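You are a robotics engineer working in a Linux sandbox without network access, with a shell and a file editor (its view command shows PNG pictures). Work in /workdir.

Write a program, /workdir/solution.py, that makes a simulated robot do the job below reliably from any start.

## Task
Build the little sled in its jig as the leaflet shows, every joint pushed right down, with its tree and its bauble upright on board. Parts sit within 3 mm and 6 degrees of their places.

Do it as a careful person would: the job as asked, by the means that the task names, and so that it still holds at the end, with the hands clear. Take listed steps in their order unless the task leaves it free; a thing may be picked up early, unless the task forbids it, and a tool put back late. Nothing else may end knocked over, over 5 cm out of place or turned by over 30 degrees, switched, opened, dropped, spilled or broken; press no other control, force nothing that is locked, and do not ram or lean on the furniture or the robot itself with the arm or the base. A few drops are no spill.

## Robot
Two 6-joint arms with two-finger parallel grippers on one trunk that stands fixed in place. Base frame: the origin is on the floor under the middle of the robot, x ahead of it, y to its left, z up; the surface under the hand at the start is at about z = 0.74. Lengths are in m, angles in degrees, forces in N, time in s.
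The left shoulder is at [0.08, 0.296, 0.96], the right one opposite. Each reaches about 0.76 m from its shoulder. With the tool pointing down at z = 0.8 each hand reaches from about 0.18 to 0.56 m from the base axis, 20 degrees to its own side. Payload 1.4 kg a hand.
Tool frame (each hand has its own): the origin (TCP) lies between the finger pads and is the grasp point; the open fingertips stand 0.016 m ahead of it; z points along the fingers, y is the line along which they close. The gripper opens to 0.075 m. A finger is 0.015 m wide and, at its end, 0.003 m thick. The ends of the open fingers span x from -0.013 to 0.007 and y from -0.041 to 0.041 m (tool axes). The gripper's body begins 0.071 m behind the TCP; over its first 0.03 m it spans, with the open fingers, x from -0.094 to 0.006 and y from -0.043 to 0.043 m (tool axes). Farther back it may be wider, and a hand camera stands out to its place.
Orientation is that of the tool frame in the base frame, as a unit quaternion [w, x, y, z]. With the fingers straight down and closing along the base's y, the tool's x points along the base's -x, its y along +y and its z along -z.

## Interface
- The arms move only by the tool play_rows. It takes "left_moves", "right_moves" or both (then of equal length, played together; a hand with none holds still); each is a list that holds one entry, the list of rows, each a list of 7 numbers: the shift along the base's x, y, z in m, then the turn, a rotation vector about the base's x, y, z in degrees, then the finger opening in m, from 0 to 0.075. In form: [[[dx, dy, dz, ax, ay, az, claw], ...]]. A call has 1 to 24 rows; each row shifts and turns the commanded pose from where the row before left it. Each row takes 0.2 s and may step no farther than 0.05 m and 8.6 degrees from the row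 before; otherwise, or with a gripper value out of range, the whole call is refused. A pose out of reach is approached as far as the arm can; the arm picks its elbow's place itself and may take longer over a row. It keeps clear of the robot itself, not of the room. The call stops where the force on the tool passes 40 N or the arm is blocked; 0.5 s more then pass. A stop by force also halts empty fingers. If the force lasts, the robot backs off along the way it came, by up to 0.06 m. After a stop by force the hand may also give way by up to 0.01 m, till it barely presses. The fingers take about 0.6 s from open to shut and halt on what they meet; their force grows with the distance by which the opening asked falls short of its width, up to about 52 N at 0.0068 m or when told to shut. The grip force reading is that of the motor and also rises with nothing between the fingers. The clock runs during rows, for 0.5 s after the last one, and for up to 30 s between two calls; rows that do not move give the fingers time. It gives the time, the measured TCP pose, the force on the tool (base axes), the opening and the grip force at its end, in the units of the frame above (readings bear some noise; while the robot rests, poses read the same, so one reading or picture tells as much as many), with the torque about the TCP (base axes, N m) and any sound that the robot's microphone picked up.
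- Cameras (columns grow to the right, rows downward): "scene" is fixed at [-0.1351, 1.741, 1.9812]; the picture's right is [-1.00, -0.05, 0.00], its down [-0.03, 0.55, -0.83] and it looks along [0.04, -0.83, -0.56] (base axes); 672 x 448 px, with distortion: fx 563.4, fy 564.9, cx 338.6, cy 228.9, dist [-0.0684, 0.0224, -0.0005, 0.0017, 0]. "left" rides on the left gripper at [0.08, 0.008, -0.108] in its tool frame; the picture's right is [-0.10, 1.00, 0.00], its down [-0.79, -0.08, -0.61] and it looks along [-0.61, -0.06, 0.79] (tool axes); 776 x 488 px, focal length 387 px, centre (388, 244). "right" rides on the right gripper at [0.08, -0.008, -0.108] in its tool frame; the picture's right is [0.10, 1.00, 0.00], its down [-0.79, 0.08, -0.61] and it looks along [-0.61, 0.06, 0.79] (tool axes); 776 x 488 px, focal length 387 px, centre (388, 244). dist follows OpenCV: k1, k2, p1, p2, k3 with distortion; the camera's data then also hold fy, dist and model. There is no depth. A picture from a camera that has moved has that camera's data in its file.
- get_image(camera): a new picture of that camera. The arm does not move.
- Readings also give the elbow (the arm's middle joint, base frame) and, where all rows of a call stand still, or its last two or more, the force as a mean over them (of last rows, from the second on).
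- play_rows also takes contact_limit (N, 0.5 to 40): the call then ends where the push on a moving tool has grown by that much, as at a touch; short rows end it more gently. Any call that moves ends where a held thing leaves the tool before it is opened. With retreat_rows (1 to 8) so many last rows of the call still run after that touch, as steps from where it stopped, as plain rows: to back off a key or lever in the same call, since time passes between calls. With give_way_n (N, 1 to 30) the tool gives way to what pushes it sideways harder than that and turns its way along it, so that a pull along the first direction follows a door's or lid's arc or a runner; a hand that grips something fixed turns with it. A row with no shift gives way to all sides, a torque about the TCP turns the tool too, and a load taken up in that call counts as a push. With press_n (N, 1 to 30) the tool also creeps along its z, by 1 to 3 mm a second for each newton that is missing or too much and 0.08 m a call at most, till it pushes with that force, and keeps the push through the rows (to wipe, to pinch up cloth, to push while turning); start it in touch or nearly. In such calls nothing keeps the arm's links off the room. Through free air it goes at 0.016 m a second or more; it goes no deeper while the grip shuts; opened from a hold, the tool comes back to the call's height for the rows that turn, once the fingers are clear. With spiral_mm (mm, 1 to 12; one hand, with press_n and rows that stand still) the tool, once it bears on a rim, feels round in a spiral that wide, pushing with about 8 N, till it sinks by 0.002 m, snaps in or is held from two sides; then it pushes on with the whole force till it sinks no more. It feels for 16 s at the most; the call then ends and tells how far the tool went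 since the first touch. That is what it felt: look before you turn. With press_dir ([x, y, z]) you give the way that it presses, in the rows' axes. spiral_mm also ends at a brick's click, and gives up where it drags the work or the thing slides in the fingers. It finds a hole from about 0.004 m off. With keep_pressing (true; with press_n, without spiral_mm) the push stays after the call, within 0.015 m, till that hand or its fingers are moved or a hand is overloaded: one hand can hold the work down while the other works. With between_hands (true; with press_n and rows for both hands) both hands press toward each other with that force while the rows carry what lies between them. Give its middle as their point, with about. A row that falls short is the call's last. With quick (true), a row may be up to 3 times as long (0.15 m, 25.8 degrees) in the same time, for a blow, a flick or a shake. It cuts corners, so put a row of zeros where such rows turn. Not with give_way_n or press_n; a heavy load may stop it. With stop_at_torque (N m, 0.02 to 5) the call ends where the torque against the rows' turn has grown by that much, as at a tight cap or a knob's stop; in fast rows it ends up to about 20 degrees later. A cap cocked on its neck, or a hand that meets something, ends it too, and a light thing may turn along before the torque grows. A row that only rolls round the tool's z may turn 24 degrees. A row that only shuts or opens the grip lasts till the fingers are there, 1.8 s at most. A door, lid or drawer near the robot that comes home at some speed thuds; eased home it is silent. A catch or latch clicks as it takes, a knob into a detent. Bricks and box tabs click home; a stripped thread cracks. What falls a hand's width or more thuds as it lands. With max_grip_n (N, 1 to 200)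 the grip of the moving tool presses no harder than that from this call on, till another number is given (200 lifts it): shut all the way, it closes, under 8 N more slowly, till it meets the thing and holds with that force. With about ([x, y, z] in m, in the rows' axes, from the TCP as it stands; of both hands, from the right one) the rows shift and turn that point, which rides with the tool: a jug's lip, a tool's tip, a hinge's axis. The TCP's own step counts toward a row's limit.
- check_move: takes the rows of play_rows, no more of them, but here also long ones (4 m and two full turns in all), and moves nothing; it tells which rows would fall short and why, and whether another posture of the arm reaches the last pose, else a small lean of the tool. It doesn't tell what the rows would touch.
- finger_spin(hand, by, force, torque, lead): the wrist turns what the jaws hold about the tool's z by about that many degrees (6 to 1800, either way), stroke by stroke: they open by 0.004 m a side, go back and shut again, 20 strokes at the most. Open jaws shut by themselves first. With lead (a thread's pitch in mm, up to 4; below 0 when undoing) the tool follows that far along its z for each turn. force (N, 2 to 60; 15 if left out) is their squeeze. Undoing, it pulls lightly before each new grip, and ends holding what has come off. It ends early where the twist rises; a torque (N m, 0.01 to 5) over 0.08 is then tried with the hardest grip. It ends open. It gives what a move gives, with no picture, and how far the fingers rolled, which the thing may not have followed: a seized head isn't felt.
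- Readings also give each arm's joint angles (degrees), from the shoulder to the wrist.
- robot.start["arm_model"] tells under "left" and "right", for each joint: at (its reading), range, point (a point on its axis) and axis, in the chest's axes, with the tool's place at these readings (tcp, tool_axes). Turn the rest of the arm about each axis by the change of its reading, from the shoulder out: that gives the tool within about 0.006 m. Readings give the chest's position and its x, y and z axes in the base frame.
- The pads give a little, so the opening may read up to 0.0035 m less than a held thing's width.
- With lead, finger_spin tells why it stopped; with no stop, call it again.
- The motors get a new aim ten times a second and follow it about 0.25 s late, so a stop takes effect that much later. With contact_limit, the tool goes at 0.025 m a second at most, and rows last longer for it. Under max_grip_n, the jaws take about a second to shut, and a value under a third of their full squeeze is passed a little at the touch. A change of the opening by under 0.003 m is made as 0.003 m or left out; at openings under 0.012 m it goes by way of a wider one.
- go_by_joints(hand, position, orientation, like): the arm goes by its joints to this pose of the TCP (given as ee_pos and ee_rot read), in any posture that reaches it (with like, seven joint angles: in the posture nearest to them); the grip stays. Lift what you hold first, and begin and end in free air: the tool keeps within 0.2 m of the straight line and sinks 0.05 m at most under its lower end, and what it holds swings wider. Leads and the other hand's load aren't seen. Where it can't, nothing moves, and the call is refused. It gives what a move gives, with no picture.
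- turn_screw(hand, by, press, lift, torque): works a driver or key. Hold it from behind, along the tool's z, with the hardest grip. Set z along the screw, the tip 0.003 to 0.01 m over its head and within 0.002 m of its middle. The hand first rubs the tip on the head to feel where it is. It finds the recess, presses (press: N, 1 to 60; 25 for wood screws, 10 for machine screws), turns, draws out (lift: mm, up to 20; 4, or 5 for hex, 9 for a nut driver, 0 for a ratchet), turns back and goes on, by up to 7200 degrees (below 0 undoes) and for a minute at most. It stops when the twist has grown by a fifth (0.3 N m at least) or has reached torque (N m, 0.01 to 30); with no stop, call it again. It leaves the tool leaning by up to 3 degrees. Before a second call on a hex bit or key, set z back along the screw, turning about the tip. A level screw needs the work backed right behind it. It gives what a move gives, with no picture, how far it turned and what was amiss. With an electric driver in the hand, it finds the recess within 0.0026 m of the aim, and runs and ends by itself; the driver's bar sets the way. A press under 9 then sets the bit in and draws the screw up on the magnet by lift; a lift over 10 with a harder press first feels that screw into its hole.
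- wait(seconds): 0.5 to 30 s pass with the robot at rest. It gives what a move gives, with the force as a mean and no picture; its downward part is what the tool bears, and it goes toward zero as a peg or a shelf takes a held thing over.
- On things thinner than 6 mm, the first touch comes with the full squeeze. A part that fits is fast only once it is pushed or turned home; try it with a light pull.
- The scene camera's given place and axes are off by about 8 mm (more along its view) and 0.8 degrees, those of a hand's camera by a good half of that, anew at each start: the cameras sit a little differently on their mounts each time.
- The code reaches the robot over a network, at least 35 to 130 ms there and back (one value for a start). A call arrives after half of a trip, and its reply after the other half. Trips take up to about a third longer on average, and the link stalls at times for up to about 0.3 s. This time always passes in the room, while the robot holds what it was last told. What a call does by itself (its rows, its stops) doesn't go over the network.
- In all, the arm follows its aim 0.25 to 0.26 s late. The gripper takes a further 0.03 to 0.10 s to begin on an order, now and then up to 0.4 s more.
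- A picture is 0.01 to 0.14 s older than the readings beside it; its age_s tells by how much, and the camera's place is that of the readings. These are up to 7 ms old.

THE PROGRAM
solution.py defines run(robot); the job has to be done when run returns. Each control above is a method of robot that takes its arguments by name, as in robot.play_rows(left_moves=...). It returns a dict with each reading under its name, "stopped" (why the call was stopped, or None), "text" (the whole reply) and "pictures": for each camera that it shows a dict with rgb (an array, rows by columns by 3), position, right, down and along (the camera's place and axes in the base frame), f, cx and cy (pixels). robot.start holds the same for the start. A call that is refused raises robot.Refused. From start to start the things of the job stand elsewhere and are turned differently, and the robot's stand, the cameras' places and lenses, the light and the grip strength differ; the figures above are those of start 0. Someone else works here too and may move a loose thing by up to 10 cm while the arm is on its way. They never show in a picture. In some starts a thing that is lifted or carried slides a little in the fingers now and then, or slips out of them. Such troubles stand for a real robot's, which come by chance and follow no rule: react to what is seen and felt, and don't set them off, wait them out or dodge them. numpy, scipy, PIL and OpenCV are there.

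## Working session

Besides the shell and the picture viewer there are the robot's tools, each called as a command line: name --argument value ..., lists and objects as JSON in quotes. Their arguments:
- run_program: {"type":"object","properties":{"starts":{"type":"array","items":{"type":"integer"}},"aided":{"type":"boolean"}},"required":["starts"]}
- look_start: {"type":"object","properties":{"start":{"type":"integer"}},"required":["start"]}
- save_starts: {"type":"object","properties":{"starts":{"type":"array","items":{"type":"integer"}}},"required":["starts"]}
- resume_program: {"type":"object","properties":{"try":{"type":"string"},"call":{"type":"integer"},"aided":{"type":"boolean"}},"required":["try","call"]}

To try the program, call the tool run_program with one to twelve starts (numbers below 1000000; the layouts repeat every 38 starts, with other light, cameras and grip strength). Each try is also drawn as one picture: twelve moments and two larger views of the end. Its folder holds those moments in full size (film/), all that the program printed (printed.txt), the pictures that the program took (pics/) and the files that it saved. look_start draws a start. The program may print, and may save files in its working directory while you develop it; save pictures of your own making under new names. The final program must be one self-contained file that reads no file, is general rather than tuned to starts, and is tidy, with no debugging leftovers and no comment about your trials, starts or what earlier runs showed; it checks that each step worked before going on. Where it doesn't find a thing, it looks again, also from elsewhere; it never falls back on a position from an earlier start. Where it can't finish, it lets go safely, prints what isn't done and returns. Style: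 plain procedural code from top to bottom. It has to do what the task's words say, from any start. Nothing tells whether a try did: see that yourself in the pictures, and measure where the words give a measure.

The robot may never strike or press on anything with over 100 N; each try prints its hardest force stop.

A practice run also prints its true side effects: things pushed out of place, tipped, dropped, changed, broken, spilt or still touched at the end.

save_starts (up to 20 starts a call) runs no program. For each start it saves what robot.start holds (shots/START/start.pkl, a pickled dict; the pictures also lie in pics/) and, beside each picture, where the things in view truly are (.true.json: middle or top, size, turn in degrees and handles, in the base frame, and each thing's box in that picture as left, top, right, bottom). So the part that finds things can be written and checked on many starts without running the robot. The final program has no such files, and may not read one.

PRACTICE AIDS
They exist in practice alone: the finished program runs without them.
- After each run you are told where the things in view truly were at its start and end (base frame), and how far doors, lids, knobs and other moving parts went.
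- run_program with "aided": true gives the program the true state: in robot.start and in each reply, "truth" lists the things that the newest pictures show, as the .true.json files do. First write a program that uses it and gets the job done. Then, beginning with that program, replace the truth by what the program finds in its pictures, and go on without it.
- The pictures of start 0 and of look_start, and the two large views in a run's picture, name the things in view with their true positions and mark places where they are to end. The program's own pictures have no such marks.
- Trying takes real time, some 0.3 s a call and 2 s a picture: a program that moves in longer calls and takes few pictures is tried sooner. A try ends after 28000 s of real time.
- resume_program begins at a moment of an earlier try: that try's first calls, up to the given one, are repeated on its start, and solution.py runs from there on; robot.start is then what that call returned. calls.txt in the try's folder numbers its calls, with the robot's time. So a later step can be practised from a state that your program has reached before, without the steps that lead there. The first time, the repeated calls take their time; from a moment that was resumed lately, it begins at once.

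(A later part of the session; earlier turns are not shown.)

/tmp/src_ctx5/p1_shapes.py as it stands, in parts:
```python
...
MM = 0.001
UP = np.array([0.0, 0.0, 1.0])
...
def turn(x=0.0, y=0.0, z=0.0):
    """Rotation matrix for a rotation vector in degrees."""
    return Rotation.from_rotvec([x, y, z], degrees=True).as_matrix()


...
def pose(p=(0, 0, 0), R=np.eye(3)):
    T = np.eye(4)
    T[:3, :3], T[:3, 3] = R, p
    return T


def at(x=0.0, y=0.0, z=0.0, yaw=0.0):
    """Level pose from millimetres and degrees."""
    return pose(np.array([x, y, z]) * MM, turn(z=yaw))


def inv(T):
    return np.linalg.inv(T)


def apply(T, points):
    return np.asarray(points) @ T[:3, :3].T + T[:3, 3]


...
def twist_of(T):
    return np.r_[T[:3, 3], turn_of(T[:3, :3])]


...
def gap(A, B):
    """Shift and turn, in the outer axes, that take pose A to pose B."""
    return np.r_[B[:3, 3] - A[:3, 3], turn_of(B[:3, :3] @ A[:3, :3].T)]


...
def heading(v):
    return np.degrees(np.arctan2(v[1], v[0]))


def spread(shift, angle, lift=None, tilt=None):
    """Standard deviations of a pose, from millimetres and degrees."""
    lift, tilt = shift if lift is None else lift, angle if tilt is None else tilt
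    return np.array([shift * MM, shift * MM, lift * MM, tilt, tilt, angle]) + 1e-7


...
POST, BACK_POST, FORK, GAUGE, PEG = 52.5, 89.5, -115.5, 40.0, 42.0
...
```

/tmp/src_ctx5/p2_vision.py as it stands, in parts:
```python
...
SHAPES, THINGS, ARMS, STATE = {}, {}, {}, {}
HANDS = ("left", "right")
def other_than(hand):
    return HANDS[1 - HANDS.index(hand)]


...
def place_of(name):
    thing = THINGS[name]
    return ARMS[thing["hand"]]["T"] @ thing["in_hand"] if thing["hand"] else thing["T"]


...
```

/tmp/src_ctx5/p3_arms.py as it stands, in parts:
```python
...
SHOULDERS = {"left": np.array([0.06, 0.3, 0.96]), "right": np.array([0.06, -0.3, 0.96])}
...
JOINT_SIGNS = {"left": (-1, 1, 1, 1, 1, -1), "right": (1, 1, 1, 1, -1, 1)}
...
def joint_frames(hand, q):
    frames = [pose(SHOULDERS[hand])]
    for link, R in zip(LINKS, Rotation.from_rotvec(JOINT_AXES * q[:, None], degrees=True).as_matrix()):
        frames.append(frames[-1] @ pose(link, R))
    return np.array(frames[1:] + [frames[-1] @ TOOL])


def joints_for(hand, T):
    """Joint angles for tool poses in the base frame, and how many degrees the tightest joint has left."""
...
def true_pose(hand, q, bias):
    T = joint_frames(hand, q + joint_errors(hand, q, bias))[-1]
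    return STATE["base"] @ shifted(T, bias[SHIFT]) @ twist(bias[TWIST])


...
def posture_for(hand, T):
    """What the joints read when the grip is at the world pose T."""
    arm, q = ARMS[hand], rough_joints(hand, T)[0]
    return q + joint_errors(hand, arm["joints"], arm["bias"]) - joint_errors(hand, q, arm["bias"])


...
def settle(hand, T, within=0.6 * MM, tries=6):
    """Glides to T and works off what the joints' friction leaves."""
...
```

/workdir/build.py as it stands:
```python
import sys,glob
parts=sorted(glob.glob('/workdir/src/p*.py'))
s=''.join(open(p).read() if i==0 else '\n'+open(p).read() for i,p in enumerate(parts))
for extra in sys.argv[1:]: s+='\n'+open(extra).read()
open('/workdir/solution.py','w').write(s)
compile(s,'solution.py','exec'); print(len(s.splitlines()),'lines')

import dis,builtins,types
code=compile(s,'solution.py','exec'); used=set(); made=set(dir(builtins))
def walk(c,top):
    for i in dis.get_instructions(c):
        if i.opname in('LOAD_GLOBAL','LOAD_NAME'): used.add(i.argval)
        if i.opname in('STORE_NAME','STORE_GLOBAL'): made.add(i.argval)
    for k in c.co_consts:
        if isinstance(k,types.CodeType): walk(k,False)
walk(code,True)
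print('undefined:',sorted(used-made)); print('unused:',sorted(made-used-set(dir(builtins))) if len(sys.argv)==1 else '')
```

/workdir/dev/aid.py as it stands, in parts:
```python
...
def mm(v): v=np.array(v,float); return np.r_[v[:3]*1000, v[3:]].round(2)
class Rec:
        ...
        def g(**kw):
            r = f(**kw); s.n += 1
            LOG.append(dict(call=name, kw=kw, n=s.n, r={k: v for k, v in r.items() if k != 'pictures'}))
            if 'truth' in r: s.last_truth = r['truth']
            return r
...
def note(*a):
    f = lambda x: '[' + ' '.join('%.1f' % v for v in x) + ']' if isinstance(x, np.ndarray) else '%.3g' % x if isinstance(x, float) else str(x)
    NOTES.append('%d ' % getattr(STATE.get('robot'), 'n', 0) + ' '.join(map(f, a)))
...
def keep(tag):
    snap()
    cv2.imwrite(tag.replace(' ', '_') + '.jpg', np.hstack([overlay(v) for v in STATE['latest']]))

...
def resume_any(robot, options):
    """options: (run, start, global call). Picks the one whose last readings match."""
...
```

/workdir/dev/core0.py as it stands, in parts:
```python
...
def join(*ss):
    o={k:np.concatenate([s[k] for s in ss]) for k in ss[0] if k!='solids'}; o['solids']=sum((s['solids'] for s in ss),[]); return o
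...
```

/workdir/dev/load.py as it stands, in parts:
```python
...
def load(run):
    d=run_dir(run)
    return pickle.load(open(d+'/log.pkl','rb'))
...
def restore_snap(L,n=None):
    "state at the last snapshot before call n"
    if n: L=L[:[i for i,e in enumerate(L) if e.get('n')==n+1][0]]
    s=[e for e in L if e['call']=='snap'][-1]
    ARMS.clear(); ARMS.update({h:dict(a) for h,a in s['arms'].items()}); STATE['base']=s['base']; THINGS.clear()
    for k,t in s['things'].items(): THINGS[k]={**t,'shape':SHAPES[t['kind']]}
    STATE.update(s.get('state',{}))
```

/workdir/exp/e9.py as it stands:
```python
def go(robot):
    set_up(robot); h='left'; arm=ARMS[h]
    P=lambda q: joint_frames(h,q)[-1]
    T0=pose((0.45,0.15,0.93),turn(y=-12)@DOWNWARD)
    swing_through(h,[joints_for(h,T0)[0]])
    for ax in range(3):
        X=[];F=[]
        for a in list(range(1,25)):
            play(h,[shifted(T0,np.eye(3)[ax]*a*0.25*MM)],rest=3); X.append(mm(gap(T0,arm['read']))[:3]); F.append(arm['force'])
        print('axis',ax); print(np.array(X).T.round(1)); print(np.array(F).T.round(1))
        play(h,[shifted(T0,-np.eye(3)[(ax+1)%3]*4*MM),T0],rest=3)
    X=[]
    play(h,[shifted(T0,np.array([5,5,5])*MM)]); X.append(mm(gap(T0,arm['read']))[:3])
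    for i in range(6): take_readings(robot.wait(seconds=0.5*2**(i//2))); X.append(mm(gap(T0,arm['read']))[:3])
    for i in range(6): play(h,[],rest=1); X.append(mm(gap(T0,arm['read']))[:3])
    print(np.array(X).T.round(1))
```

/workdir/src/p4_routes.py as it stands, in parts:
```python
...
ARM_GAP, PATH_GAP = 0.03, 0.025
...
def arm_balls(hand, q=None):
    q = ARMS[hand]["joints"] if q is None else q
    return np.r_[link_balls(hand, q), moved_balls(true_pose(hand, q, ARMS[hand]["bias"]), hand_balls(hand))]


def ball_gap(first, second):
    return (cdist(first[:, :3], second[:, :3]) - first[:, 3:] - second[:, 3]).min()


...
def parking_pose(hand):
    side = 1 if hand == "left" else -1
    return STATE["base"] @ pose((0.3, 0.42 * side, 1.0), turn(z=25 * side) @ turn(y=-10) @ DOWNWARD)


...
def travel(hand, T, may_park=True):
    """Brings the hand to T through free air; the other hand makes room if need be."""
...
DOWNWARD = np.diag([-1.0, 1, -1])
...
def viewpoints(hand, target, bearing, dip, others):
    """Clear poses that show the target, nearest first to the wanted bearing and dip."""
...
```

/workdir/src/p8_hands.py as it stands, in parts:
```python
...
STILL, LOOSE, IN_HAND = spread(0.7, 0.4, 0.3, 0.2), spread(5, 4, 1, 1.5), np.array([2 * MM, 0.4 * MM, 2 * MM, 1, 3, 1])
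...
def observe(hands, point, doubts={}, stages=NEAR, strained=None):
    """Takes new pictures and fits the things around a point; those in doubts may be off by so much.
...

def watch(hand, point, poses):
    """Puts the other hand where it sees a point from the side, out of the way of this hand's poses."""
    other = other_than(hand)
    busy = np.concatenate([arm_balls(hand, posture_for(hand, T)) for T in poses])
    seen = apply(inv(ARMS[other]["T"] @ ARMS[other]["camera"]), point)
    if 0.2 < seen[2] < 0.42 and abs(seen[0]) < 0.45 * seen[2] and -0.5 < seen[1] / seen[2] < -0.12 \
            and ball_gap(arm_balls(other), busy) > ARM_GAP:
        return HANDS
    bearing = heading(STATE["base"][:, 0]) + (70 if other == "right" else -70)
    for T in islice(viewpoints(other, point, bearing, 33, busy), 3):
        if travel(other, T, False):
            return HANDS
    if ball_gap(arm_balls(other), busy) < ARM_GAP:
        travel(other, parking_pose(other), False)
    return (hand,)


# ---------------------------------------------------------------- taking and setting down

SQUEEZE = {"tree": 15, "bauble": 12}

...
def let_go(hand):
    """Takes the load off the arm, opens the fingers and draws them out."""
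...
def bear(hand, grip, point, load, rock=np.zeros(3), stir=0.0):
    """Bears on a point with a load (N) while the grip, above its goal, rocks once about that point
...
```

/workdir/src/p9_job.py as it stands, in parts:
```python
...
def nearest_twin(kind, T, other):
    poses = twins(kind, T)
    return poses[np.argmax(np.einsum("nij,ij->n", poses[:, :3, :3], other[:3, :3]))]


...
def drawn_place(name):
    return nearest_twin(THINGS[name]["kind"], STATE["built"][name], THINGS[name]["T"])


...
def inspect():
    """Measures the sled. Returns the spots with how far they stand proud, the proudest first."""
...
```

View /workdir/runs/034_start11/bearer_2_in.jpg

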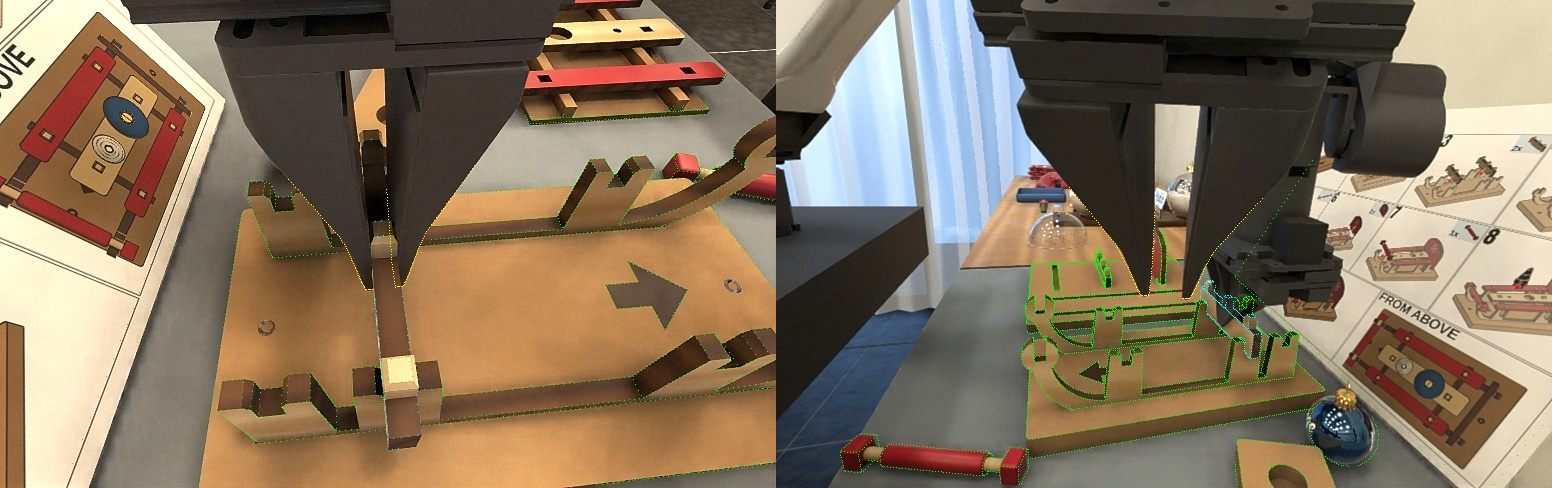

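```bash
cd /workdir && cat > dev/t33.py <<'E'
exec(open('/workdir/dev/load.py').read())
L=load((34,11)); restore_snap(L,218)
B=STATE['base']; bias=ARMS['left']['bias']
for e in L:
    if 215<=e.get('n',0)<=278 and 'left_ee_pos' in e['r']:
        r=e['r']; q=(np.delete(r['left_joint angles'],2)-(0,0,90,0,90,0))*JOINT_SIGNS['left']
        read=pose(r['left_ee_pos'],joint_frames('left',q)[-1,:3,:3]); q=joints_for('left',read)[0]
        T=true_pose('left',q,bias)
        print(e['n'],len(e['kw']['left_moves'][0]),mm(twist_of(T@pose(R=DOWNWARD@turn(z=-90).T)))[:5].round(1),'F',np.round(r['left_contact_force'],1),np.round(r.get('left_mean force',[]),1),'M',r['left_torque'])
E
python3 dev/t33.py; sed -n '/^FEET/,/^def slat_shape/p' src/p1_shapes.py | head -60
```

```text
216 2 [53.9 -0.3 80.5  0.3 -0.5] F [0.2 0.4 0. ] [] M [-0.01, 0.02, -0.03]
219 2 [53.  -0.3 81.   0.4 -0.2] F [-1.2  0.3 -0.5] [] M [0.02, -0.03, 0.0]
220 2 [53.1 -0.3 81.   0.4 -0.2] F [-0.4 -0.3  0.2] [] M [0.01, 0.0, -0.01]
221 2 [53.3 -1.3 81.5 -0.  -0.2] F [-0.7  0.6  0.6] [] M [0.01, -0.02, -0.01]
222 2 [53.8 -0.6 79.6  0.  -0.3] F [-2.4  1.5 -0.7] [] M [0.01, 0.02, 0.01]
223 2 [54.1 -1.3 81.6  0.3 -0.3] F [ 0.   0.5 -1.6] [] M [0.01, -0.02, -0.02]
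224 2 [53.6 -0.4 80.8  0.4 -0.2] F [0.7 0.4 0.2] [] M [-0.03, 0.05, 0.03]
225 2 [54.3 -1.3 78.6  0.2 -0.6] F [ 0.3 -0.2  0.1] [] M [0.02, -0.01, 0.02]
226 2 [51.8  0.7 76.4  0.4 -0. ] F [-0.5  0.  -0.2] [] M [-0.02, 0.02, -0.01]
227 2 [53.2 -0.7 73.4  0.3 -0.1] F [-0.7  0.4  0.5] [] M [-0.01, -0.05, -0.01]
228 2 [53.5 -1.4 72.2  0.2 -0.5] F [ 0.2 -1.5  1.8] [] M [0.03, 0.04, 0.0]
229 2 [53.7 -1.1 71.9  0.1 -0.4] F [ 0.9 -1.5  2.2] [] M [0.04, 0.01, -0.01]
230 10 [53.3 -2.1 71.3  0.1 -0.2] F [ 0.2 -0.4  1.9] [] M [0.0, 0.02, -0.03]
233 10 [53.  -1.8 71.2  0.  -0.3] F [-1.1  0.6  0.9] [] M [0.0, -0.04, -0.06]
236 10 [52.9 -1.4 71.5 -0.  -0.5] F [-1.4  0.1  1.5] [] M [0.02, -0.04, -0.07]
239 10 [52.9 -1.6 71.   0.2 -0.3] F [ 0.  -0.4  3.4] [] M [0.08, -0.02, -0.03]
242 10 [52.5 -1.  70.7  0.1 -0.4] F [-0.3 -1.4  5.1] [] M [0.06, -0.05, -0.1]
245 10 [52.4 -1.2 69.9  0.1 -0.4] F [ 1.4 -3.6  5.6] [] M [0.09, 0.01, 0.03]
248 10 [52.3 -1.  69.3  0.2 -0.1] F [-1.3 -2.   8.1] [] M [-0.16, 0.0, -0.07]
251 10 [51.6 -0.6 68.2  0.1 -0.1] F [-0.3 -2.4  9.4] [] M [-0.08, -0.03, -0.02]
254 10 [51.6 -0.3 66.3  0.3  0. ] F [ 0.4 -2.7 11.4] [] M [0.0, -0.03, 0.0]
257 10 [51.3  1.8 65.8  0.2  0.2] F [ 0.7 -2.9 12. ] [] M [-0.27, -0.01, 0.02]
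260 10 [51.2  1.5 65.2  0.   0.2] F [-1.7 -0.4 13.7] [] M [-0.25, -0.05, 0.0]
263 10 [51.6  0.8 64.6  0.1  0.4] F [-0.1 -1.1 16.7] [] M [-0.35, 0.02, -0.02]
266 10 [51.4  0.8 64.   0.5  0.3] F [-0.7 -2.9 18. ] [] M [-0.26, -0.01, -0.02]
269 10 [51.5  0.5 63.4  1.   0.4] F [ 0.3 -2.4 22.4] [] M [-0.04, 0.06, 0.02]
272 10 [51.5  0.3 62.9  1.7  0.6] F [-1.1 -2.6 23.2] [] M [-0.25, 0.02, 0.03]
275 7 [52.2 -1.4 67.3  2.   0.1] F [-0.8  0.5 -0.1] [] M [-0.04, -0.01, 0.01]
278 1 [52.1 -1.5 67.   2.   0.2] F [-1.6  1.5 -0.2] [] M [-0.01, -0.01, 0.0]
FEET = [(55, 0), *notch(GAUGE, 0, 10), *notch(-GAUGE, 0, 10), (-55, 0)]


def runner_shape():
    outline = [(BACK_POST + 12.6, 0)]
    for x in (BACK_POST, POST, -POST):
        outline += [(x + 12.6, 12), (x + 12.6, 50), *notch(x, 50, 40), (x - 12.6, 50), (x - 16, 12)]
    outline += arc(-65.5, 56, 44, -99, -166.5, 8)[:-1] + arc(FORK, 56, 12.5, -55, 70, 8)
    outline += [(FORK + 4.25, 52), (FORK - 4.25, 52)] + arc(FORK, 56, 12.5, 110, 245, 8)
    return prism(outline + arc(-65.5, 56, 56, -168, -90, 11)[1:], -4, 4, "y", PLY, BURNT)


def bearer_shape():
    pegs = [joined(prism(rectangle(0, y, 8, 8), 22, 29.5, "z", PLY, PLY, ends=()),
                   prism(rectangle(0, y, 5.5, 5.5), 29.5, 32, "z", PLY, PLY, ends=(1,), walls=False))
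            for y in (-PEG, 0, PEG)]
    return joined(prism(FEET + [(-55, 22), (55, 22)], -4, 4, "x", PLY, BURNT), *pegs)


def slat_shape(width, finish, holes=()):
```

```bash
cd /workdir && wc -l exp/e*.py | tr '\n' ' '; grep -n "at(\(-\|\)[3-9]" exp/e1[0-7].py exp/e9.py | cut -c1-220 | head; cat exp/e17.py | cut -c1-200
```

```text
   23 exp/e1.py    30 exp/e10.py    17 exp/e11.py    26 exp/e12.py    12 exp/e13.py    14 exp/e14.py    16 exp/e15.py     9 exp/e16.py    25 exp/e17.py     5 exp/e18.py    32 exp/e2.py    35 exp/e3.py     9 exp/e4.py    22 exp/e5.py    64 exp/e6.py    21 exp/e7.py     7 exp/e8.py    16 exp/e9.py   383 total def brace(hand,name,lean=35):
    R=turn(y=-lean)@DOWNWARD; G=pose(np.array((FORK,0,52))*MM-R[:,2]*7*MM,R)
    grip=lambda back: pose(THINGS[name]['T'][:3,3]*(1,0,0)+STATE['built'][name][:3,3]*(0,1,1))@G@pose(-UP*back)
    play(hand,[],claw=0.024,rest=1)
    assert travel(hand,grip(0.04))
    for back in (0.02,0.01,0,0):
        observe([hand],grip(0)[:3,3],stages=WIDE); settle(hand,grip(back))
    play(hand,[],claw=0,rest=7,max_grip_n=200)
    print('brace',ARMS[hand]['width'],mm(gap(grip(0),ARMS[hand]['T'])))
def go(robot):
    resume(robot,23,22); hand='left'; name='bearer 1'; arm=ARMS[hand]; thing=THINGS[name]
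    STATE['place']=place=at(POST,0,38); point=apply(place,(0,0,0.010))
    G=lambda: nearest_twin('bearer',place,place_of(name))@inv(thing['in_hand'])
    brace('right','runner 2')
    assert travel(hand,shifted(G(),UP*0.04),False)
    frame_state(HANDS,point,name,'start'); keep('start')
    for h in (30,26,26):
        settle(hand,shifted(G(),np.array([-0.3,0,h])*MM)); observe(HANDS,point,{name:IN_HAND/3})
    g=shifted(G(),np.array([-0.3,0,0])*MM)
    for h in np.arange(23,14,-2):
        settle(hand,shifted(g,UP*h*MM),0.7*MM,2); print(mm(gap(G(),arm['T']))[:3],end='')
    print()
    for F in (1,2,3,4,5,6,7,8,10,12,14,16,0):
        bear(hand,g,point,np.array([0,0,-F])); print(F,mm(gap(G(),arm['T']))[:4].round(1),end=''); frame_state(HANDS,point,name,'')
    keep('end')
```

```bash
cd /workdir && python3 - <<'E'
s=open('src/p8_hands.py').read()
old=s[s.index('def watch('):s.index('# ---------------------------------------------------------------- taking and setting down')]
new='''def watch(hand, point, poses):
    """Puts the other hand where it sees a point across this hand's line of sight, out of the way of its poses."""
    other = other_than(hand)
    busy = np.concatenate([arm_balls(hand, posture_for(hand, T)) for T in poses])
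    natural = heading(point - apply(STATE["base"], SHOULDERS[other]))
    bearing = natural + 0.6 * ((heading(poses[0][:, 1]) - natural + 90) % 180 - 90)
    camera = ARMS[other]["T"] @ ARMS[other]["camera"]
    seen = apply(inv(camera), point)
    if 0.2 < seen[2] < 0.42 and abs(seen[0]) < 0.45 * seen[2] and -0.5 < seen[1] / seen[2] < -0.12 \\
            and abs(heading(point - camera[:3, 3]) - bearing) < 22 and ball_gap(arm_balls(other), busy) > ARM_GAP:
        return HANDS
    for T in islice(viewpoints(other, point, bearing, 33, busy), 3):
        if travel(other, T, False):
            return HANDS
    if ball_gap(arm_balls(other), busy) < ARM_GAP:
        travel(other, parking_pose(other), False)
    return (hand,)


'''
s=s.replace(old,new); open('src/p8_hands.py','w').write(s)
E
cat > exp/e19.py <<'E'
def state(tag, hands, hand, name, place, point):
    observe(hands, point, {name: IN_HAND / 3, **{n: spread(1, 1.5, 0.5) for n in STATE["built"]}}, strained=hand if tag.startswith('F') else None)
    j = (apply(place_of(name), UP * 0.01) - apply(place, UP * 0.01)) / MM
    note(tag, j, mm(gap(place, place_of(name)))[3:], *[mm(gap(drawn_place(n), THINGS[n]["T"]))[[0, 1, 2, 3]] for n in STATE["built"]])
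    return j
def go(robot):
    resume_any(robot, [(34,11,201)])
    hand='left'; name='bearer 2'; arm=ARMS[hand]; thing=THINGS[name]
    place=nearest_twin('bearer',at(POST,0,38),place_of(name)); point=apply(place,UP*0.01)
    G=lambda x,h: at(x,0,h)@place@inv(thing['in_hand'])
    hands=watch(hand,point,[G(0,0),G(0,45)]); print(hands, heading(point-(ARMS['right']['T']@ARMS['right']['camera'])[:3,3]))
    for h in (28,25,25):
        settle(hand,G(-5,h)); state('hover',hands,hand,name,place,point)
    keep('hover')
    for h in (22,20,18,16,14,12,10,8):
        settle(hand,G(-5,h),0.7*MM,2); state('h%d'%h,hands,hand,name,place,point)
    keep('down')
    side=np.zeros(2)
    for F in (1,2,3,3):
        bear(hand,G(-5,0),point+X*-0.005,np.r_[side,-F]); j=state('F%d'%F,hands,hand,name,place,point); side[1]-=0.1*j[1]
    for x in (-4,-3,-2,-1,0,1,2,3,4,6,8,10):
        bear(hand,G(-5,0),point+X*-0.005,np.r_[0.4*(x+5),side[1],-3]); j=state('Fx%.1f'%(0.4*(x+5)),hands,hand,name,place,point); side[1]-=0.1*j[1]
        if j[0]>-1.2: break
    keep('slid')
    side[0]=0.5
    for F in (3,5,7,9,11,13,15,17,19,21):
        bear(hand,G(0,0),point,np.r_[side,-F]); j=state('F%d'%F,hands,hand,name,place,point); side-=(0.06+0.02*F)*j[:2]
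        if j[2]<0.6: break
    keep('end')
E
python3 build.py dev/aid.py exp/e19.py
```

```text
1987 lines
undefined: []
unused: 
```

resume_program --try "034_start11" --call 201

```text
start 11: the program ran to its end; ended at 312 s after 123 calls; force stops 0; side effects: sledge bearer is still touched; picture: runs/035_start11/film.png
truly, at the start (base frame, m): sled runner middle [0.398, 0.359, 0.778], turned -90.0 degrees; sled runner middle [0.398, 0.314, 0.778], turned -90.0 degrees; cross bearer middle [0.252, 0.269, 0.756], turned -176.0 degrees; cross bearer middle [0.393, 0.441, 0.76], turned -90.0 degrees; backrest middle [0.473, 0.441, 0.784], turned -90.0 degrees; narrow slat middle [0.292, 0.014, 0.756], turned -90.0 degrees; narrow slat middle [0.293, -0.106, 0.756], turned -90.0 degrees; wide slat middle [0.293, -0.046, 0.756], turned -90.0 degrees; tow bar middle [0.238, 0.117, 0.748], turned 160.0 degrees; small bauble middle [0.511, 0.065, 0.772], turned -128.0 degrees; mini yarn tree middle [0.512, -0.115, 0.777], turned -104.0 degrees; slat rest middle [0.293, -0.046, 0.746], turned -90.0 degrees; slotted rack middle [0.408, 0.399, 0.745], turned -90.0 degrees; ornament rack middle [0.438, 0.005, 0.748], turned -111.0 degrees; green mailer left inner wall middle [0.325, -0.276, 0.741], turned to -0.0 degrees (shut 90.0, open 0.0); leaflet middle [0.678, 0.201, 0.873], turned -94.0 degrees
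truly, at the end (base frame, m): sled runner middle [0.407, 0.218, 0.782], turned -90.0 degrees; sled runner middle [0.407, 0.138, 0.782], turned -90.0 degrees; cross bearer middle [0.47, 0.178, 0.804], turned 90.0 degrees; cross bearer middle [0.393, 0.441, 0.76], turned -90.0 degrees; backrest middle [0.473, 0.441, 0.784], turned -90.0 degrees; narrow slat middle [0.292, 0.014, 0.756], turned -90.0 degrees; narrow slat middle [0.293, -0.106, 0.756], turned -90.0 degrees; wide slat middle [0.293, -0.046, 0.756], turned -90.0 degrees; tow bar middle [0.238, 0.117, 0.748], turned 160.0 degrees; small bauble middle [0.511, 0.065, 0.772], turned -128.0 degrees; mini yarn tree middle [0.512, -0.115, 0.777], turned -104.0 degrees; ornament rack middle [0.438, 0.005, 0.748], turned -111.0 degrees; leaflet middle [0.678, 0.201, 0.873], turned -94.0 degrees; slotted rack middle [0.408, 0.399, 0.745], turned -90.0 degrees; slat rest middle [0.293, -0.046, 0.746], turned -90.0 degrees; green mailer left inner wall middle [0.325, -0.276, 0.741], turned to -0.0 degrees (shut 90.0, open 0.0)
truly, parts that move: green mailer left inner wall turns from 90 (shut) to 0 (open) degrees: -0 at the start, -0 to -0 on the way, -0 at the end
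resumed (34, 11) 201 miss 0.0007
('left', 'right') 34.28381697118005
```

```bash
cd /workdir && cat runs/035_start11/notes.txt
```

```text
209 hover [-0.8 -0.0 28.8] [0.7 -0.7 0.0] [0.1 -0.2 -0.0 -0.1] [0.2 0.1 -0.0 -0.1]
212 hover [-5.1 -0.8 24.7] [-0.0 0.1 0.1] [0.1 -0.2 0.0 -0.2] [0.2 0.1 -0.0 -0.1]
215 hover [-4.9 -0.4 24.9] [0.0 0.1 0.1] [0.1 -0.2 0.0 -0.1] [0.2 0.1 0.0 -0.1]
219 h22 [-4.1 -0.4 22.7] [-0.1 -0.1 -0.3] [0.1 -0.2 0.0 -0.1] [0.2 0.1 0.0 -0.0]
222 h20 [-4.7 -0.1 21.3] [0.0 0.0 -0.0] [0.1 -0.2 -0.0 -0.1] [0.3 0.1 0.0 -0.0]
226 h18 [-4.7 0.0 17.6] [0.0 -0.1 -0.0] [0.0 -0.2 0.0 -0.2] [0.2 0.1 0.1 0.0]
230 h16 [-4.6 -0.3 16.9] [-0.1 -0.0 0.1] [0.1 -0.2 -0.1 -0.1] [0.2 0.2 0.0 0.8]
234 h14 [-4.6 -1.2 16.3] [-0.2 -0.1 0.1] [0.1 -0.2 0.0 0.9] [0.2 0.2 0.1 1.9]
238 h12 [-4.6 -2.8 15.0] [-0.5 -0.2 -0.0] [0.1 0.0 0.1 3.1] [0.3 0.2 0.2 3.7]
242 h10 [-4.6 -2.8 14.9] [-0.4 -0.3 -0.1] [0.1 0.1 0.2 3.2] [0.3 0.2 0.2 3.7]
246 h8 [-4.5 -2.8 14.7] [-0.3 -0.3 -0.1] [0.2 0.1 0.1 3.3] [0.3 0.2 0.1 3.7]
249 F1 [-5.0 -2.6 15.1] [-0.2 0.1 -0.1] [0.1 0.1 0.2 3.0] [-0.2 0.2 0.3 3.5]
252 F2 [-5.0 -2.9 14.9] [-0.2 0.1 -0.2] [0.1 0.1 0.2 3.2] [-0.2 0.2 0.3 3.7]
255 F3 [-5.0 -2.8 15.0] [-0.3 0.0 -0.2] [0.1 0.1 0.2 3.2] [-0.2 0.2 0.3 3.7]
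258 F3 [-5.0 -2.8 14.9] [-0.3 0.0 -0.2] [0.1 0.1 0.2 3.2] [-0.2 0.2 0.3 3.7]
261 Fx0.4 [-5.0 -2.8 14.9] [-0.3 -0.0 -0.2] [0.1 0.1 0.2 3.2] [-0.2 0.2 0.3 3.7]
264 Fx0.8 [-5.0 -2.8 14.9] [-0.2 0.0 -0.1] [0.1 0.1 0.2 3.2] [-0.1 0.2 0.4 3.7]
267 Fx1.2 [-4.9 -2.8 14.9] [-0.2 0.1 -0.2] [0.1 0.1 0.2 3.2] [-0.1 0.2 0.3 3.7]
270 Fx1.6 [-4.8 -2.8 14.9] [-0.3 0.2 -0.2] [0.1 0.1 0.2 3.2] [-0.0 0.2 0.3 3.7]
273 Fx2.0 [-4.8 -2.8 14.9] [-0.3 0.1 -0.2] [0.1 0.1 0.2 3.2] [0.0 0.2 0.3 3.7]
276 Fx2.4 [-4.7 -2.8 15.0] [-0.2 0.0 -0.1] [0.1 0.1 0.2 3.1] [0.1 0.2 0.3 3.6]
279 Fx2.8 [-4.6 -2.7 15.0] [-0.2 -0.1 -0.1] [0.1 0.1 0.2 3.1] [0.2 0.2 0.3 3.6]
282 Fx3.2 [-4.6 -2.6 15.1] [-0.2 -0.1 -0.2] [0.1 0.1 0.2 3.1] [0.2 0.2 0.3 3.5]
285 Fx3.6 [-4.6 -2.5 15.2] [-0.2 -0.3 -0.2] [0.1 0.1 0.2 3.1] [0.2 0.2 0.3 3.3]
288 Fx4.4 [-4.5 -2.5 15.2] [-0.2 -0.2 -0.1] [0.1 0.1 0.2 3.1] [0.2 0.2 0.3 3.3]
291 Fx5.2 [-4.5 -2.4 15.2] [-0.1 -0.3 -0.2] [0.1 0.1 0.2 3.1] [0.3 0.2 0.3 3.2]
294 Fx6.0 [-4.4 -2.3 15.3] [-0.1 -0.2 -0.1] [0.1 0.2 0.2 2.6] [0.2 0.1 0.4 3.1]
297 F3 [-4.4 -1.1 16.2] [0.2 0.8 0.1] [0.1 0.2 0.1 1.2] [0.2 0.2 0.2 1.8]
300 F5 [-4.4 -1.1 16.2] [0.2 0.8 0.1] [0.1 0.2 0.1 1.1] [0.2 0.2 0.2 1.7]
303 F7 [-4.3 -1.1 16.2] [0.2 0.9 0.1] [0.1 0.2 0.1 1.1] [0.3 0.2 0.2 1.7]
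306 F9 [-4.3 -1.3 15.9] [0.1 1.1 -0.1] [0.2 0.2 0.1 1.4] [0.3 0.2 0.2 2.0]
309 F11 [-4.3 -1.6 15.6] [0.1 1.0 -0.0] [0.1 0.2 0.1 1.7] [0.3 0.2 0.2 2.3]
312 F13 [-4.2 -2.0 15.3] [0.1 1.1 0.0] [0.2 0.2 0.1 2.2] [0.3 0.2 0.2 2.7]
315 F15 [-3.9 -2.3 14.2] [-0.1 1.0 -0.0] [0.2 0.1 0.1 2.6] [0.3 0.2 0.2 3.2]
318 F17 [-2.3 -2.7 10.4] [0.1 0.6 0.1] [0.2 0.1 0.2 3.4] [0.3 0.2 0.2 3.6]
321 F19 [-2.3 -2.6 10.4] [0.1 0.5 0.2] [0.1 0.1 0.1 3.2] [0.3 0.2 0.2 3.4]
324 F21 [-2.2 -2.3 10.3] [0.1 0.4 0.2] [0.1 0.1 0.1 2.9] [0.4 0.1 0.2 3.3]
```

View /workdir/runs/035_start11/end.jpg

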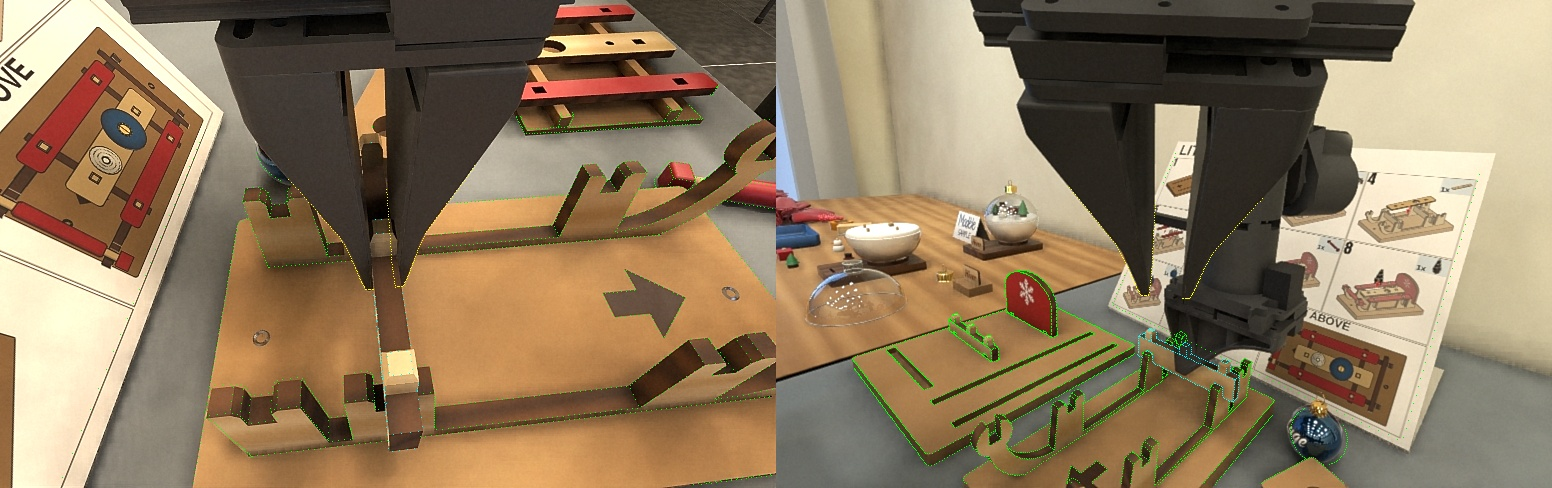

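```bash
cd /workdir && for r in 030 027 026; do echo == $r; cut -c1-200 runs/${r}_start3/printed.txt | head -22; done
```

```text
== 030
brace 0.0076 [-0.09  0.44 -0.23  0.24 -0.16 -0.01]
     start b1(0.9 0.5 41.4 0.4 -0.4 -0.1) r1(-2.6 0.0 0.5 -0.1 0.2 -0.1) r2(-3.0 0.2 0.7 0.1 0.2 -0.0)
[-1.69 -0.27 21.68][-1.52  0.32 19.57][-0.76 -0.12 18.98][ 0.24  0.03 17.59][ 0.   -0.21 17.2 ]
1 [ 0.3  0.3 17.5 -0.2]      b1(0.6 -0.4 17.5 -0.3 -0.2 0.0) r1(-2.1 -0.1 0.2 -0.1 0.2 -0.1) r2(-3.1 -0.2 0.6 0.2 0.4 -0.0)
2 [-0.3  0.4 16.6 -0. ]      b1(0.6 -0.2 17.2 -0.2 -0.4 0.0) r1(-1.8 0.2 0.2 -0.0 0.2 -0.1) r2(-3.2 -0.2 0.5 0.2 0.4 -0.0)
3 [-0.2  0.8 16.2 -0. ]      b1(0.6 -0.1 17.1 -0.1 -0.2 0.1) r1(-1.7 0.2 0.1 -0.1 0.1 -0.1) r2(-3.2 -0.1 0.5 0.1 0.4 0.0)
4 [-0.2  0.9 16.   0.1]      b1(0.5 -0.2 17.1 -0.1 -0.2 0.0) r1(-1.6 0.1 0.1 -0.1 0.1 -0.1) r2(-3.2 -0.2 0.5 0.1 0.4 0.0)
5 [-1.   0.2 15.2  0.1]      b1(0.6 -0.1 17.0 -0.1 -0.4 0.0) r1(-1.6 0.1 0.1 -0.1 0.1 -0.1) r2(-3.2 -0.2 0.4 0.1 0.4 0.0)
6 [-1.5  0.6 14.3  0.2]      b1(0.5 -0.1 16.1 -0.1 -0.5 0.1) r1(-1.7 0.1 0.2 -0.0 0.1 -0.1) r2(-3.2 -0.2 0.4 0.1 0.4 0.0)
7 [-0.6  1.  13.6  0.1]      b1(0.6 -0.1 15.6 -0.1 -0.5 0.1) r1(-1.6 0.1 0.2 -0.0 0.1 -0.1) r2(-3.2 -0.2 0.4 0.1 0.4 0.1)
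8 [-0.6  1.1 12.7  0.2]      b1(0.5 0.1 14.7 0.1 -0.4 0.0) r1(-1.6 0.2 0.2 -0.0 0.1 -0.1) r2(-3.2 -0.1 0.4 -0.0 0.4 0.1)
10 [-1.4  1.   7.9  0.5]      b1(0.4 0.2 10.1 0.1 -0.3 0.1) r1(-1.6 0.2 0.2 -0.0 0.1 -0.1) r2(-3.2 -0.1 0.3 -0.1 0.4 0.1)
12 [-2.   0.6  6.9  0.5]      b1(0.4 0.0 10.0 0.0 -0.2 0.0) r1(-1.6 0.2 0.2 -0.0 0.1 -0.1) r2(-3.2 -0.1 0.3 -0.0 0.4 0.1)
14 [-1.7  1.4  6.4  0.2]      b1(0.4 -0.1 9.9 -0.2 -0.2 0.0) r1(-1.5 0.2 0.1 -0.0 0.1 -0.1) r2(-3.2 -0.2 0.3 -0.0 0.4 0.1)
16 [-1.9  1.6  5.9  0.2]      b1(0.5 -0.1 9.8 -0.2 -0.3 0.0) r1(-1.4 0.1 0.1 -0.0 0.1 -0.1) r2(-3.2 -0.2 0.3 -0.0 0.4 0.1)
0 [ 0.3 -0.8 11.3 -0.8]      b1(1.9 -0.1 11.8 -0.8 -0.8 0.2) r1(-1.0 0.2 -0.0 -0.0 0.0 -0.1) r2(-1.4 0.1 1.8 0.1 -0.1 -0.0)
== 027
23 [ 0.   0.2  0.5 -0.6 -0.1 -0.1] [-0.4  0.2 -3.7] [0.8, -0.8, 0.2]
24 [-0.   0.3 -0.4  0.  -0.1  0. ] [ 0.7 -0.7 -0.9] [-0.8, 0.6, -0.2]
25 [ 0.1 -0.2  0.3 -0.2 -0.3  0.1] [-0.4  0.   0.3] [0.3, -0.1, -0.1]
26 [ 0.1  0.1  0.2 -0.1 -0.3  0.2] [-0.8  0.3 -1.6] [-2.6, 0.3, -0.6]
27 [ 0.1 -0.  -0.2  0.1 -0.2  0.2] [ 0.5 -0.3  1.4] [1.5, -0.3, -0.8]
28 [-0.1  0.1 -0.9  0.5 -0.1  0.1] [ 1.6 -1.6  3.3] [-2.1, -0.3, -0.5]
31 [-0.  -0.1 -0.6  0.2 -0.1 -0.1] [ 1.9 -1.   3.5] [0.1, 0.1, -0.6]
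32 [-0.   0.1 -0.9  0.5 -0.1 -0.1] [ 1.7 -0.8  3. ] [0.8, -0.4, 0.1]
33 [ 0.   0.3 -0.9  0.6 -0.1 -0.1] [ 1.2 -0.7  1.5] [-1.4, 1.1, 0.1]
34 [-0.   0.3 -0.5  0.4 -0.2 -0.1] [ 0.2 -0.8 -0.3] [-0.6, 0.3, 0.4]
35 [ 0.1  0.2 -0.7  0.6 -0.2 -0. ] [ 0.9 -0.2  1.9] [1.2, 0.1, 0.0]
36 [ 0.   0.1 -0.4  0.3 -0.2  0. ] [ 0.5 -0.5  1.3] [1.3, 0.4, 0.1]
39 [ 0.  -0.1 -0.3  0.2 -0.1 -0.2] [ 0.7 -0.5  2.6] [0.3, -0.8, 0.0]
40 [-0.1 -0.2 -0.1  0.  -0.1 -0.3] [ 0.3 -1.2  2. ] [4.8, -2.6, -0.8]
41 [-0.1 -0.1 -0.5  0.3  0.  -0.4] [ 1.4 -1.   3.2] [1.6, -0.5, 0.0]
42 [-0.1  0.  -0.6  0.4 -0.1 -0.2] [ 0.8 -1.6  2.8] [0.2, -0.1, -0.1]
43 [-0.   0.3 -0.5  0.1  0.  -0.1] [ 1.5 -0.7 -0.3] [-4.0, 1.4, -0.5]
44 [-0.   0.4 -0.8  0.6 -0.2 -0.2] [ 0.8 -0.8  0.9] [0.6, 0.0, -0.2]
47 [-0.1  0.2 -0.4  0.3  0.  -0.3] [ 0.5 -0.6  0.5] [0.8, 0.1, 0.2]
48 [-0.   0.  -0.4  0.1 -0.2  0.1] [ 0.9 -0.9  1.7] [-1.0, 0.3, -0.7]
49 [-0.1  0.1 -0.2  0.2  0.   0. ] [-0.2 -0.5  0.1] [-0.9, 1.7, 0.0]
50 [-0.1  0.1 -0.2  0.2 -0.3  0.2] [-0.7 -1.9  0.9] [3.8, -1.3, 0.2]
== 026
(0, 0, -8) -0.4,-1.2,4.6 -0.5,-1.2,4.5 -0.5,-1.2,4.5 -0.5,-1.1,4.4 [ 0.1 -0.2 -0.1]
(0, 0, 3) -0.2,-0.8,2.1 -0.2,-0.8,1.9 -0.2,-0.8,1.9 -0.2,-0.8,1.9 [ 0.1 -0.8 -0.5]
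(0, 0, -1.5) -0.3,-0.9,1.6 -0.3,-0.9,1.6 -0.3,-0.9,1.6 -0.2,-0.9,1.6 [-1.   0.4  0.2]
(0, 0, 3) 0.0,-1.0,0.7 0.0,-1.0,0.7 0.0,-1.0,0.8 0.1,-1.0,0.8 [-1.8  1.1  0.3]
(0, 0, -2) -0.1,-0.7,0.9 -0.1,-0.7,0.9 -0.2,-0.7,0.9 -0.2,-0.7,0.9 [0.  0.  0.2]
(1, 0, 0) -1.2,-0.6,0.8 -1.2,-0.6,0.8 -1.2,-0.6,0.8 -1.2,-0.6,0.8 [-0.8  0.1 -0.6]
(0, 0, -1) -1.0,-0.2,1.7 -1.0,-0.2,1.7 -1.0,-0.2,1.7 -1.0,-0.2,1.7 [ 1.  -0.4 -0.3]
(0, 0, -1) -0.8,-0.5,2.4 -0.8,-0.4,2.1 -0.8,-0.4,2.1 -0.7,-0.4,2.1 [-0.5  0.5 -0.5]
(0, 0, -1) -1.0,-0.3,1.5 -0.9,-0.3,1.6 -0.9,-0.3,1.6 -0.9,-0.3,1.6 [-1.6  0.5  0.1]
(0, 0, 1) -0.8,-0.3,0.6 -0.8,-0.3,0.6 -0.8,-0.3,0.6 -0.8,-0.3,0.6 [-1.3  0.3 -1.8]
(0, 0, 1) -0.2,-0.5,0.5 -0.2,-0.5,0.4 -0.2,-0.5,0.4 -0.2,-0.5,0.4 [1.  0.8 0.3]
(0, 0, 1) -0.2,-0.5,-0.6 -0.2,-0.5,-0.6 -0.6,-0.7,-0.6 -0.6,-0.7,-0.6 [-1.5  0.8 -0.9]
(0, 0, 1) -1.2,-0.7,-1.3 -1.2,-0.7,-1.3 -1.1,-0.7,-1.3 -1.1,-0.7,-1.2 [-1.6  0.8 -0.7]
(0, 0, 0) -1.1,-0.7,-1.2 -1.1,-0.7,-1.2 -1.1,-0.7,-1.2 -1.0,-0.7,-1.2 [-1.3  0.8  0.5]
(0, 0, 0) -1.0,-0.7,-1.1 -1.0,-0.7,-1.1 -1.0,-0.7,-1.1 -0.9,-0.7,-1.1 [-1.8  0.1 -0.4]
(0, 0, 0) -0.9,-0.7,-1.1 -0.9,-0.7,-1.1 -0.9,-0.7,-1.0 -0.9,-0.7,-1.0 [-0.9 -0.3  0. ]
```

```bash
cd /workdir && python3 - <<'E'
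import re,glob
for d in sorted(glob.glob('runs/0[12][0-9]_start3')):
    out=[];last=None
    for l in open(d+'/printed.txt'):
        m=re.search(r'b1\((.*?)\).*r1\((.*?)\).*r2\((.*?)\)',l)
        if m:
            try: b,r1,r2=[list(map(float,g.split('|')[0].split())) for g in m.groups()]
            except: continue
            cur=(b[2],b[1],b[3],r1[3],r2[3])
            if last is None or max(abs(a-c) for a,c in zip(cur,last))>0.9: out.append('h%.1f y%.1f b%.1f r%.1f/%.1f dx%.1f/%.1f'%(*cur,b[0]-r1[0],b[0]-r2[0])); last=cur
    if out: print(d[5:8],' | '.join(out[:9]))
E
```

```text
019 h0.2 y1.1 b-0.1 r-1.6/-1.9 dx0.1/0.3 | h1.5 y0.9 b-0.1 r-0.8/-2.0 dx0.0/0.4 | h4.6 y1.0 b-0.3 r-1.0/-2.0 dx0.1/0.3 | h14.1 y-2.6 b-1.3 r2.8/-3.0 dx2.9/0.8 | h19.3 y-2.6 b-1.6 r2.7/-3.5 dx5.5/-0.4 | h27.3 y-4.7 b-2.3 r6.1/-4.1 dx8.3/-0.2 | h44.2 y-17.8 b-5.5 r6.0/-3.6 dx18.9/10.1
020 h0.1 y0.8 b-0.0 r-0.9/-1.9 dx0.1/0.3 | h2.2 y0.8 b-0.0 r-0.6/-1.6 dx-0.2/0.4 | h0.1 y0.6 b-0.2 r-0.2/-1.6 dx-0.2/0.3 | h2.4 y0.5 b0.8 r-0.1/-0.6 dx-0.2/0.2 | h0.0 y0.2 b-0.1 r-0.0/-1.0 dx-0.3/0.0 | h3.5 y-0.9 b1.5 r1.4/0.9 dx-0.3/0.2 | h-6.9 y-0.3 b1.2 r0.2/1.1 dx-4.2/-4.6 | h4.0 y-1.4 b2.0 r1.4/1.6 dx-0.2/0.3
021 h2.0 y-0.8 b2.3 r1.2/0.8 dx0.0/0.5 | h2.9 y0.8 b-0.1 r-0.5/-1.5 dx-0.4/0.4 | h0.1 y0.3 b-0.2 r-0.1/-1.5 dx0.2/0.4 | h9.0 y0.5 b1.4 r-0.1/0.0 dx1.2/0.2 | h4.8 y0.9 b-1.7 r-1.3/-2.5 dx0.5/-1.9 | h12.2 y-0.4 b1.0 r-0.3/0.0 dx-0.3/-2.4 | h4.9 y0.6 b-1.5 r-0.6/-2.0 dx0.4/-1.8 | h21.2 y0.5 b1.2 r-0.1/1.0 dx0.9/-2.4 | h6.5 y-0.2 b-2.3 r0.1/-2.4 dx1.2/-0.3
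022 h0.4 y1.1 b0.0 r-1.8/-1.9 dx0.0/0.3 | h1.3 y0.2 b1.6 r0.2/-0.3 dx0.0/0.3 | h4.8 y-0.2 b2.4 r-1.5/-1.0 dx-0.5/1.7 | h1.6 y0.3 b1.8 r0.2/-0.2 dx0.0/0.2 | h5.7 y-0.2 b1.0 r-1.4/-0.8 dx0.3/1.7 | h1.7 y0.4 b2.0 r-0.0/0.0 dx0.0/0.2 | h3.1 y0.3 b1.8 r-0.2/-0.2 dx-0.2/1.1 | h1.4 y0.3 b1.6 r0.2/-0.3 dx-0.1/0.3 | h2.0 y-1.0 b0.3 r-0.2/-0.3 dx1.8/2.4
024 h16.1 y-0.6 b-0.3 r-0.1/-0.3 dx1.8/-0.4 | h13.9 y1.2 b0.1 r-0.0/-1.7 dx1.7/-0.4 | h13.0 y1.6 b-0.0 r-0.1/-2.4 dx1.6/-0.4 | h11.9 y2.2 b-0.2 r-0.0/-3.2 dx1.3/-0.5
025 h20.8 y1.2 b0.2 r-0.0/-0.9 dx-0.1/-2.9 | h20.1 y2.0 b-0.3 r2.4/-0.3 dx2.5/0.0 | h20.1 y5.3 b0.7 r0.1/-0.3 dx0.1/-1.9 | h19.9 y-3.8 b-0.2 r-0.2/-0.2 dx3.1/1.1 | h19.8 y-2.3 b0.0 r-0.1/-0.3 dx-1.4/-3.0 | h23.4 y-1.3 b-0.2 r-0.2/-0.3 dx3.6/2.0 | h14.6 y2.9 b-0.5 r-3.2/-3.7 dx4.9/4.7 | h24.1 y-0.2 b0.1 r-0.2/1.0 dx4.9/3.7 | h20.9 y-1.6 b-0.5 r-0.1/1.8 dx1.7/4.2
028 h42.2 y1.3 b0.6 r-0.1/-0.2 dx0.5/-2.0 | h16.8 y0.8 b-0.1 r-1.1/-0.2 dx1.8/-0.3 | h16.4 y1.5 b0.0 r-0.3/-1.5 dx0.6/-1.1 | h14.3 y2.1 b0.0 r-0.2/-2.6 dx0.1/-0.9 | h12.3 y2.9 b0.1 r-0.2/-3.8 dx0.2/-0.8 | h9.6 y3.0 b0.2 r-0.0/-3.8 dx0.0/-1.0
```

```bash
cd /workdir && cat > exp/e20.py <<'E'
def state(tag, hands, hand, name, place, point):
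    observe(hands, point, {name: IN_HAND / 3, **{n: spread(1, 1.5, 0.5) for n in STATE["built"]}}, strained=hand if tag.startswith('F') else None)
    j = (apply(place_of(name), UP * 0.01) - apply(place, UP * 0.01)) / MM
    note(tag, j, mm(gap(place, place_of(name)))[3:], *[mm(gap(drawn_place(n), THINGS[n]["T"]))[[0, 2, 3]] for n in STATE["built"]])
    return j
def go(robot):
    resume_any(robot, [(35,11,215)])
    hand='left'; name='bearer 2'; arm=ARMS[hand]; thing=THINGS[name]; hands=HANDS
    place=nearest_twin('bearer',at(POST,0,38),place_of(name)); point=apply(place,UP*0.01)
    G=lambda x,h: at(x,0,h)@place@inv(thing['in_hand'])
    for h in (25,25,22,20,18):
        settle(hand,G(0.2,h),0.7*MM,6 if h>24 else 2); state('h%d'%h,hands,hand,name,place,point)
    F=1.5; ratio=np.zeros(2); last=20; tries=0
    for i in range(30):
        bear(hand,G(0.2,0),point,np.r_[ratio*F+(0.3,0),-F]); j=state('F%.1f %.2f %.2f'%(F,*ratio),hands,hand,name,place,point)
        ratio=(ratio-np.array([0.05,0.25])*(j[:2]-(0.3,0))).clip((-0.2,-1.2 if F<5 else -0.85),(0.2,1.2 if F<5 else 0.85)); tries+=1
        if j[2]<0.5: break
        if (abs(j[1])<1 or tries>2) and last-j[2]<1: F=min(F*1.15+0.8,25); tries=0
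        last=j[2]
    for k in range(3):
        ratio*=0.4; F*=0.6
        bear(hand,G(0.2,0),point,np.r_[ratio*F+(0.3,0),-F]); j=state('F%.1f %.2f %.2f'%(F,*ratio),hands,hand,name,place,point)
    let_go(hand); STATE['built'][name]=at(POST,0,38); inspect()
    keep('end')
E
python3 build.py dev/aid.py exp/e20.py
```

```text
1982 lines
undefined: []
unused: 
```

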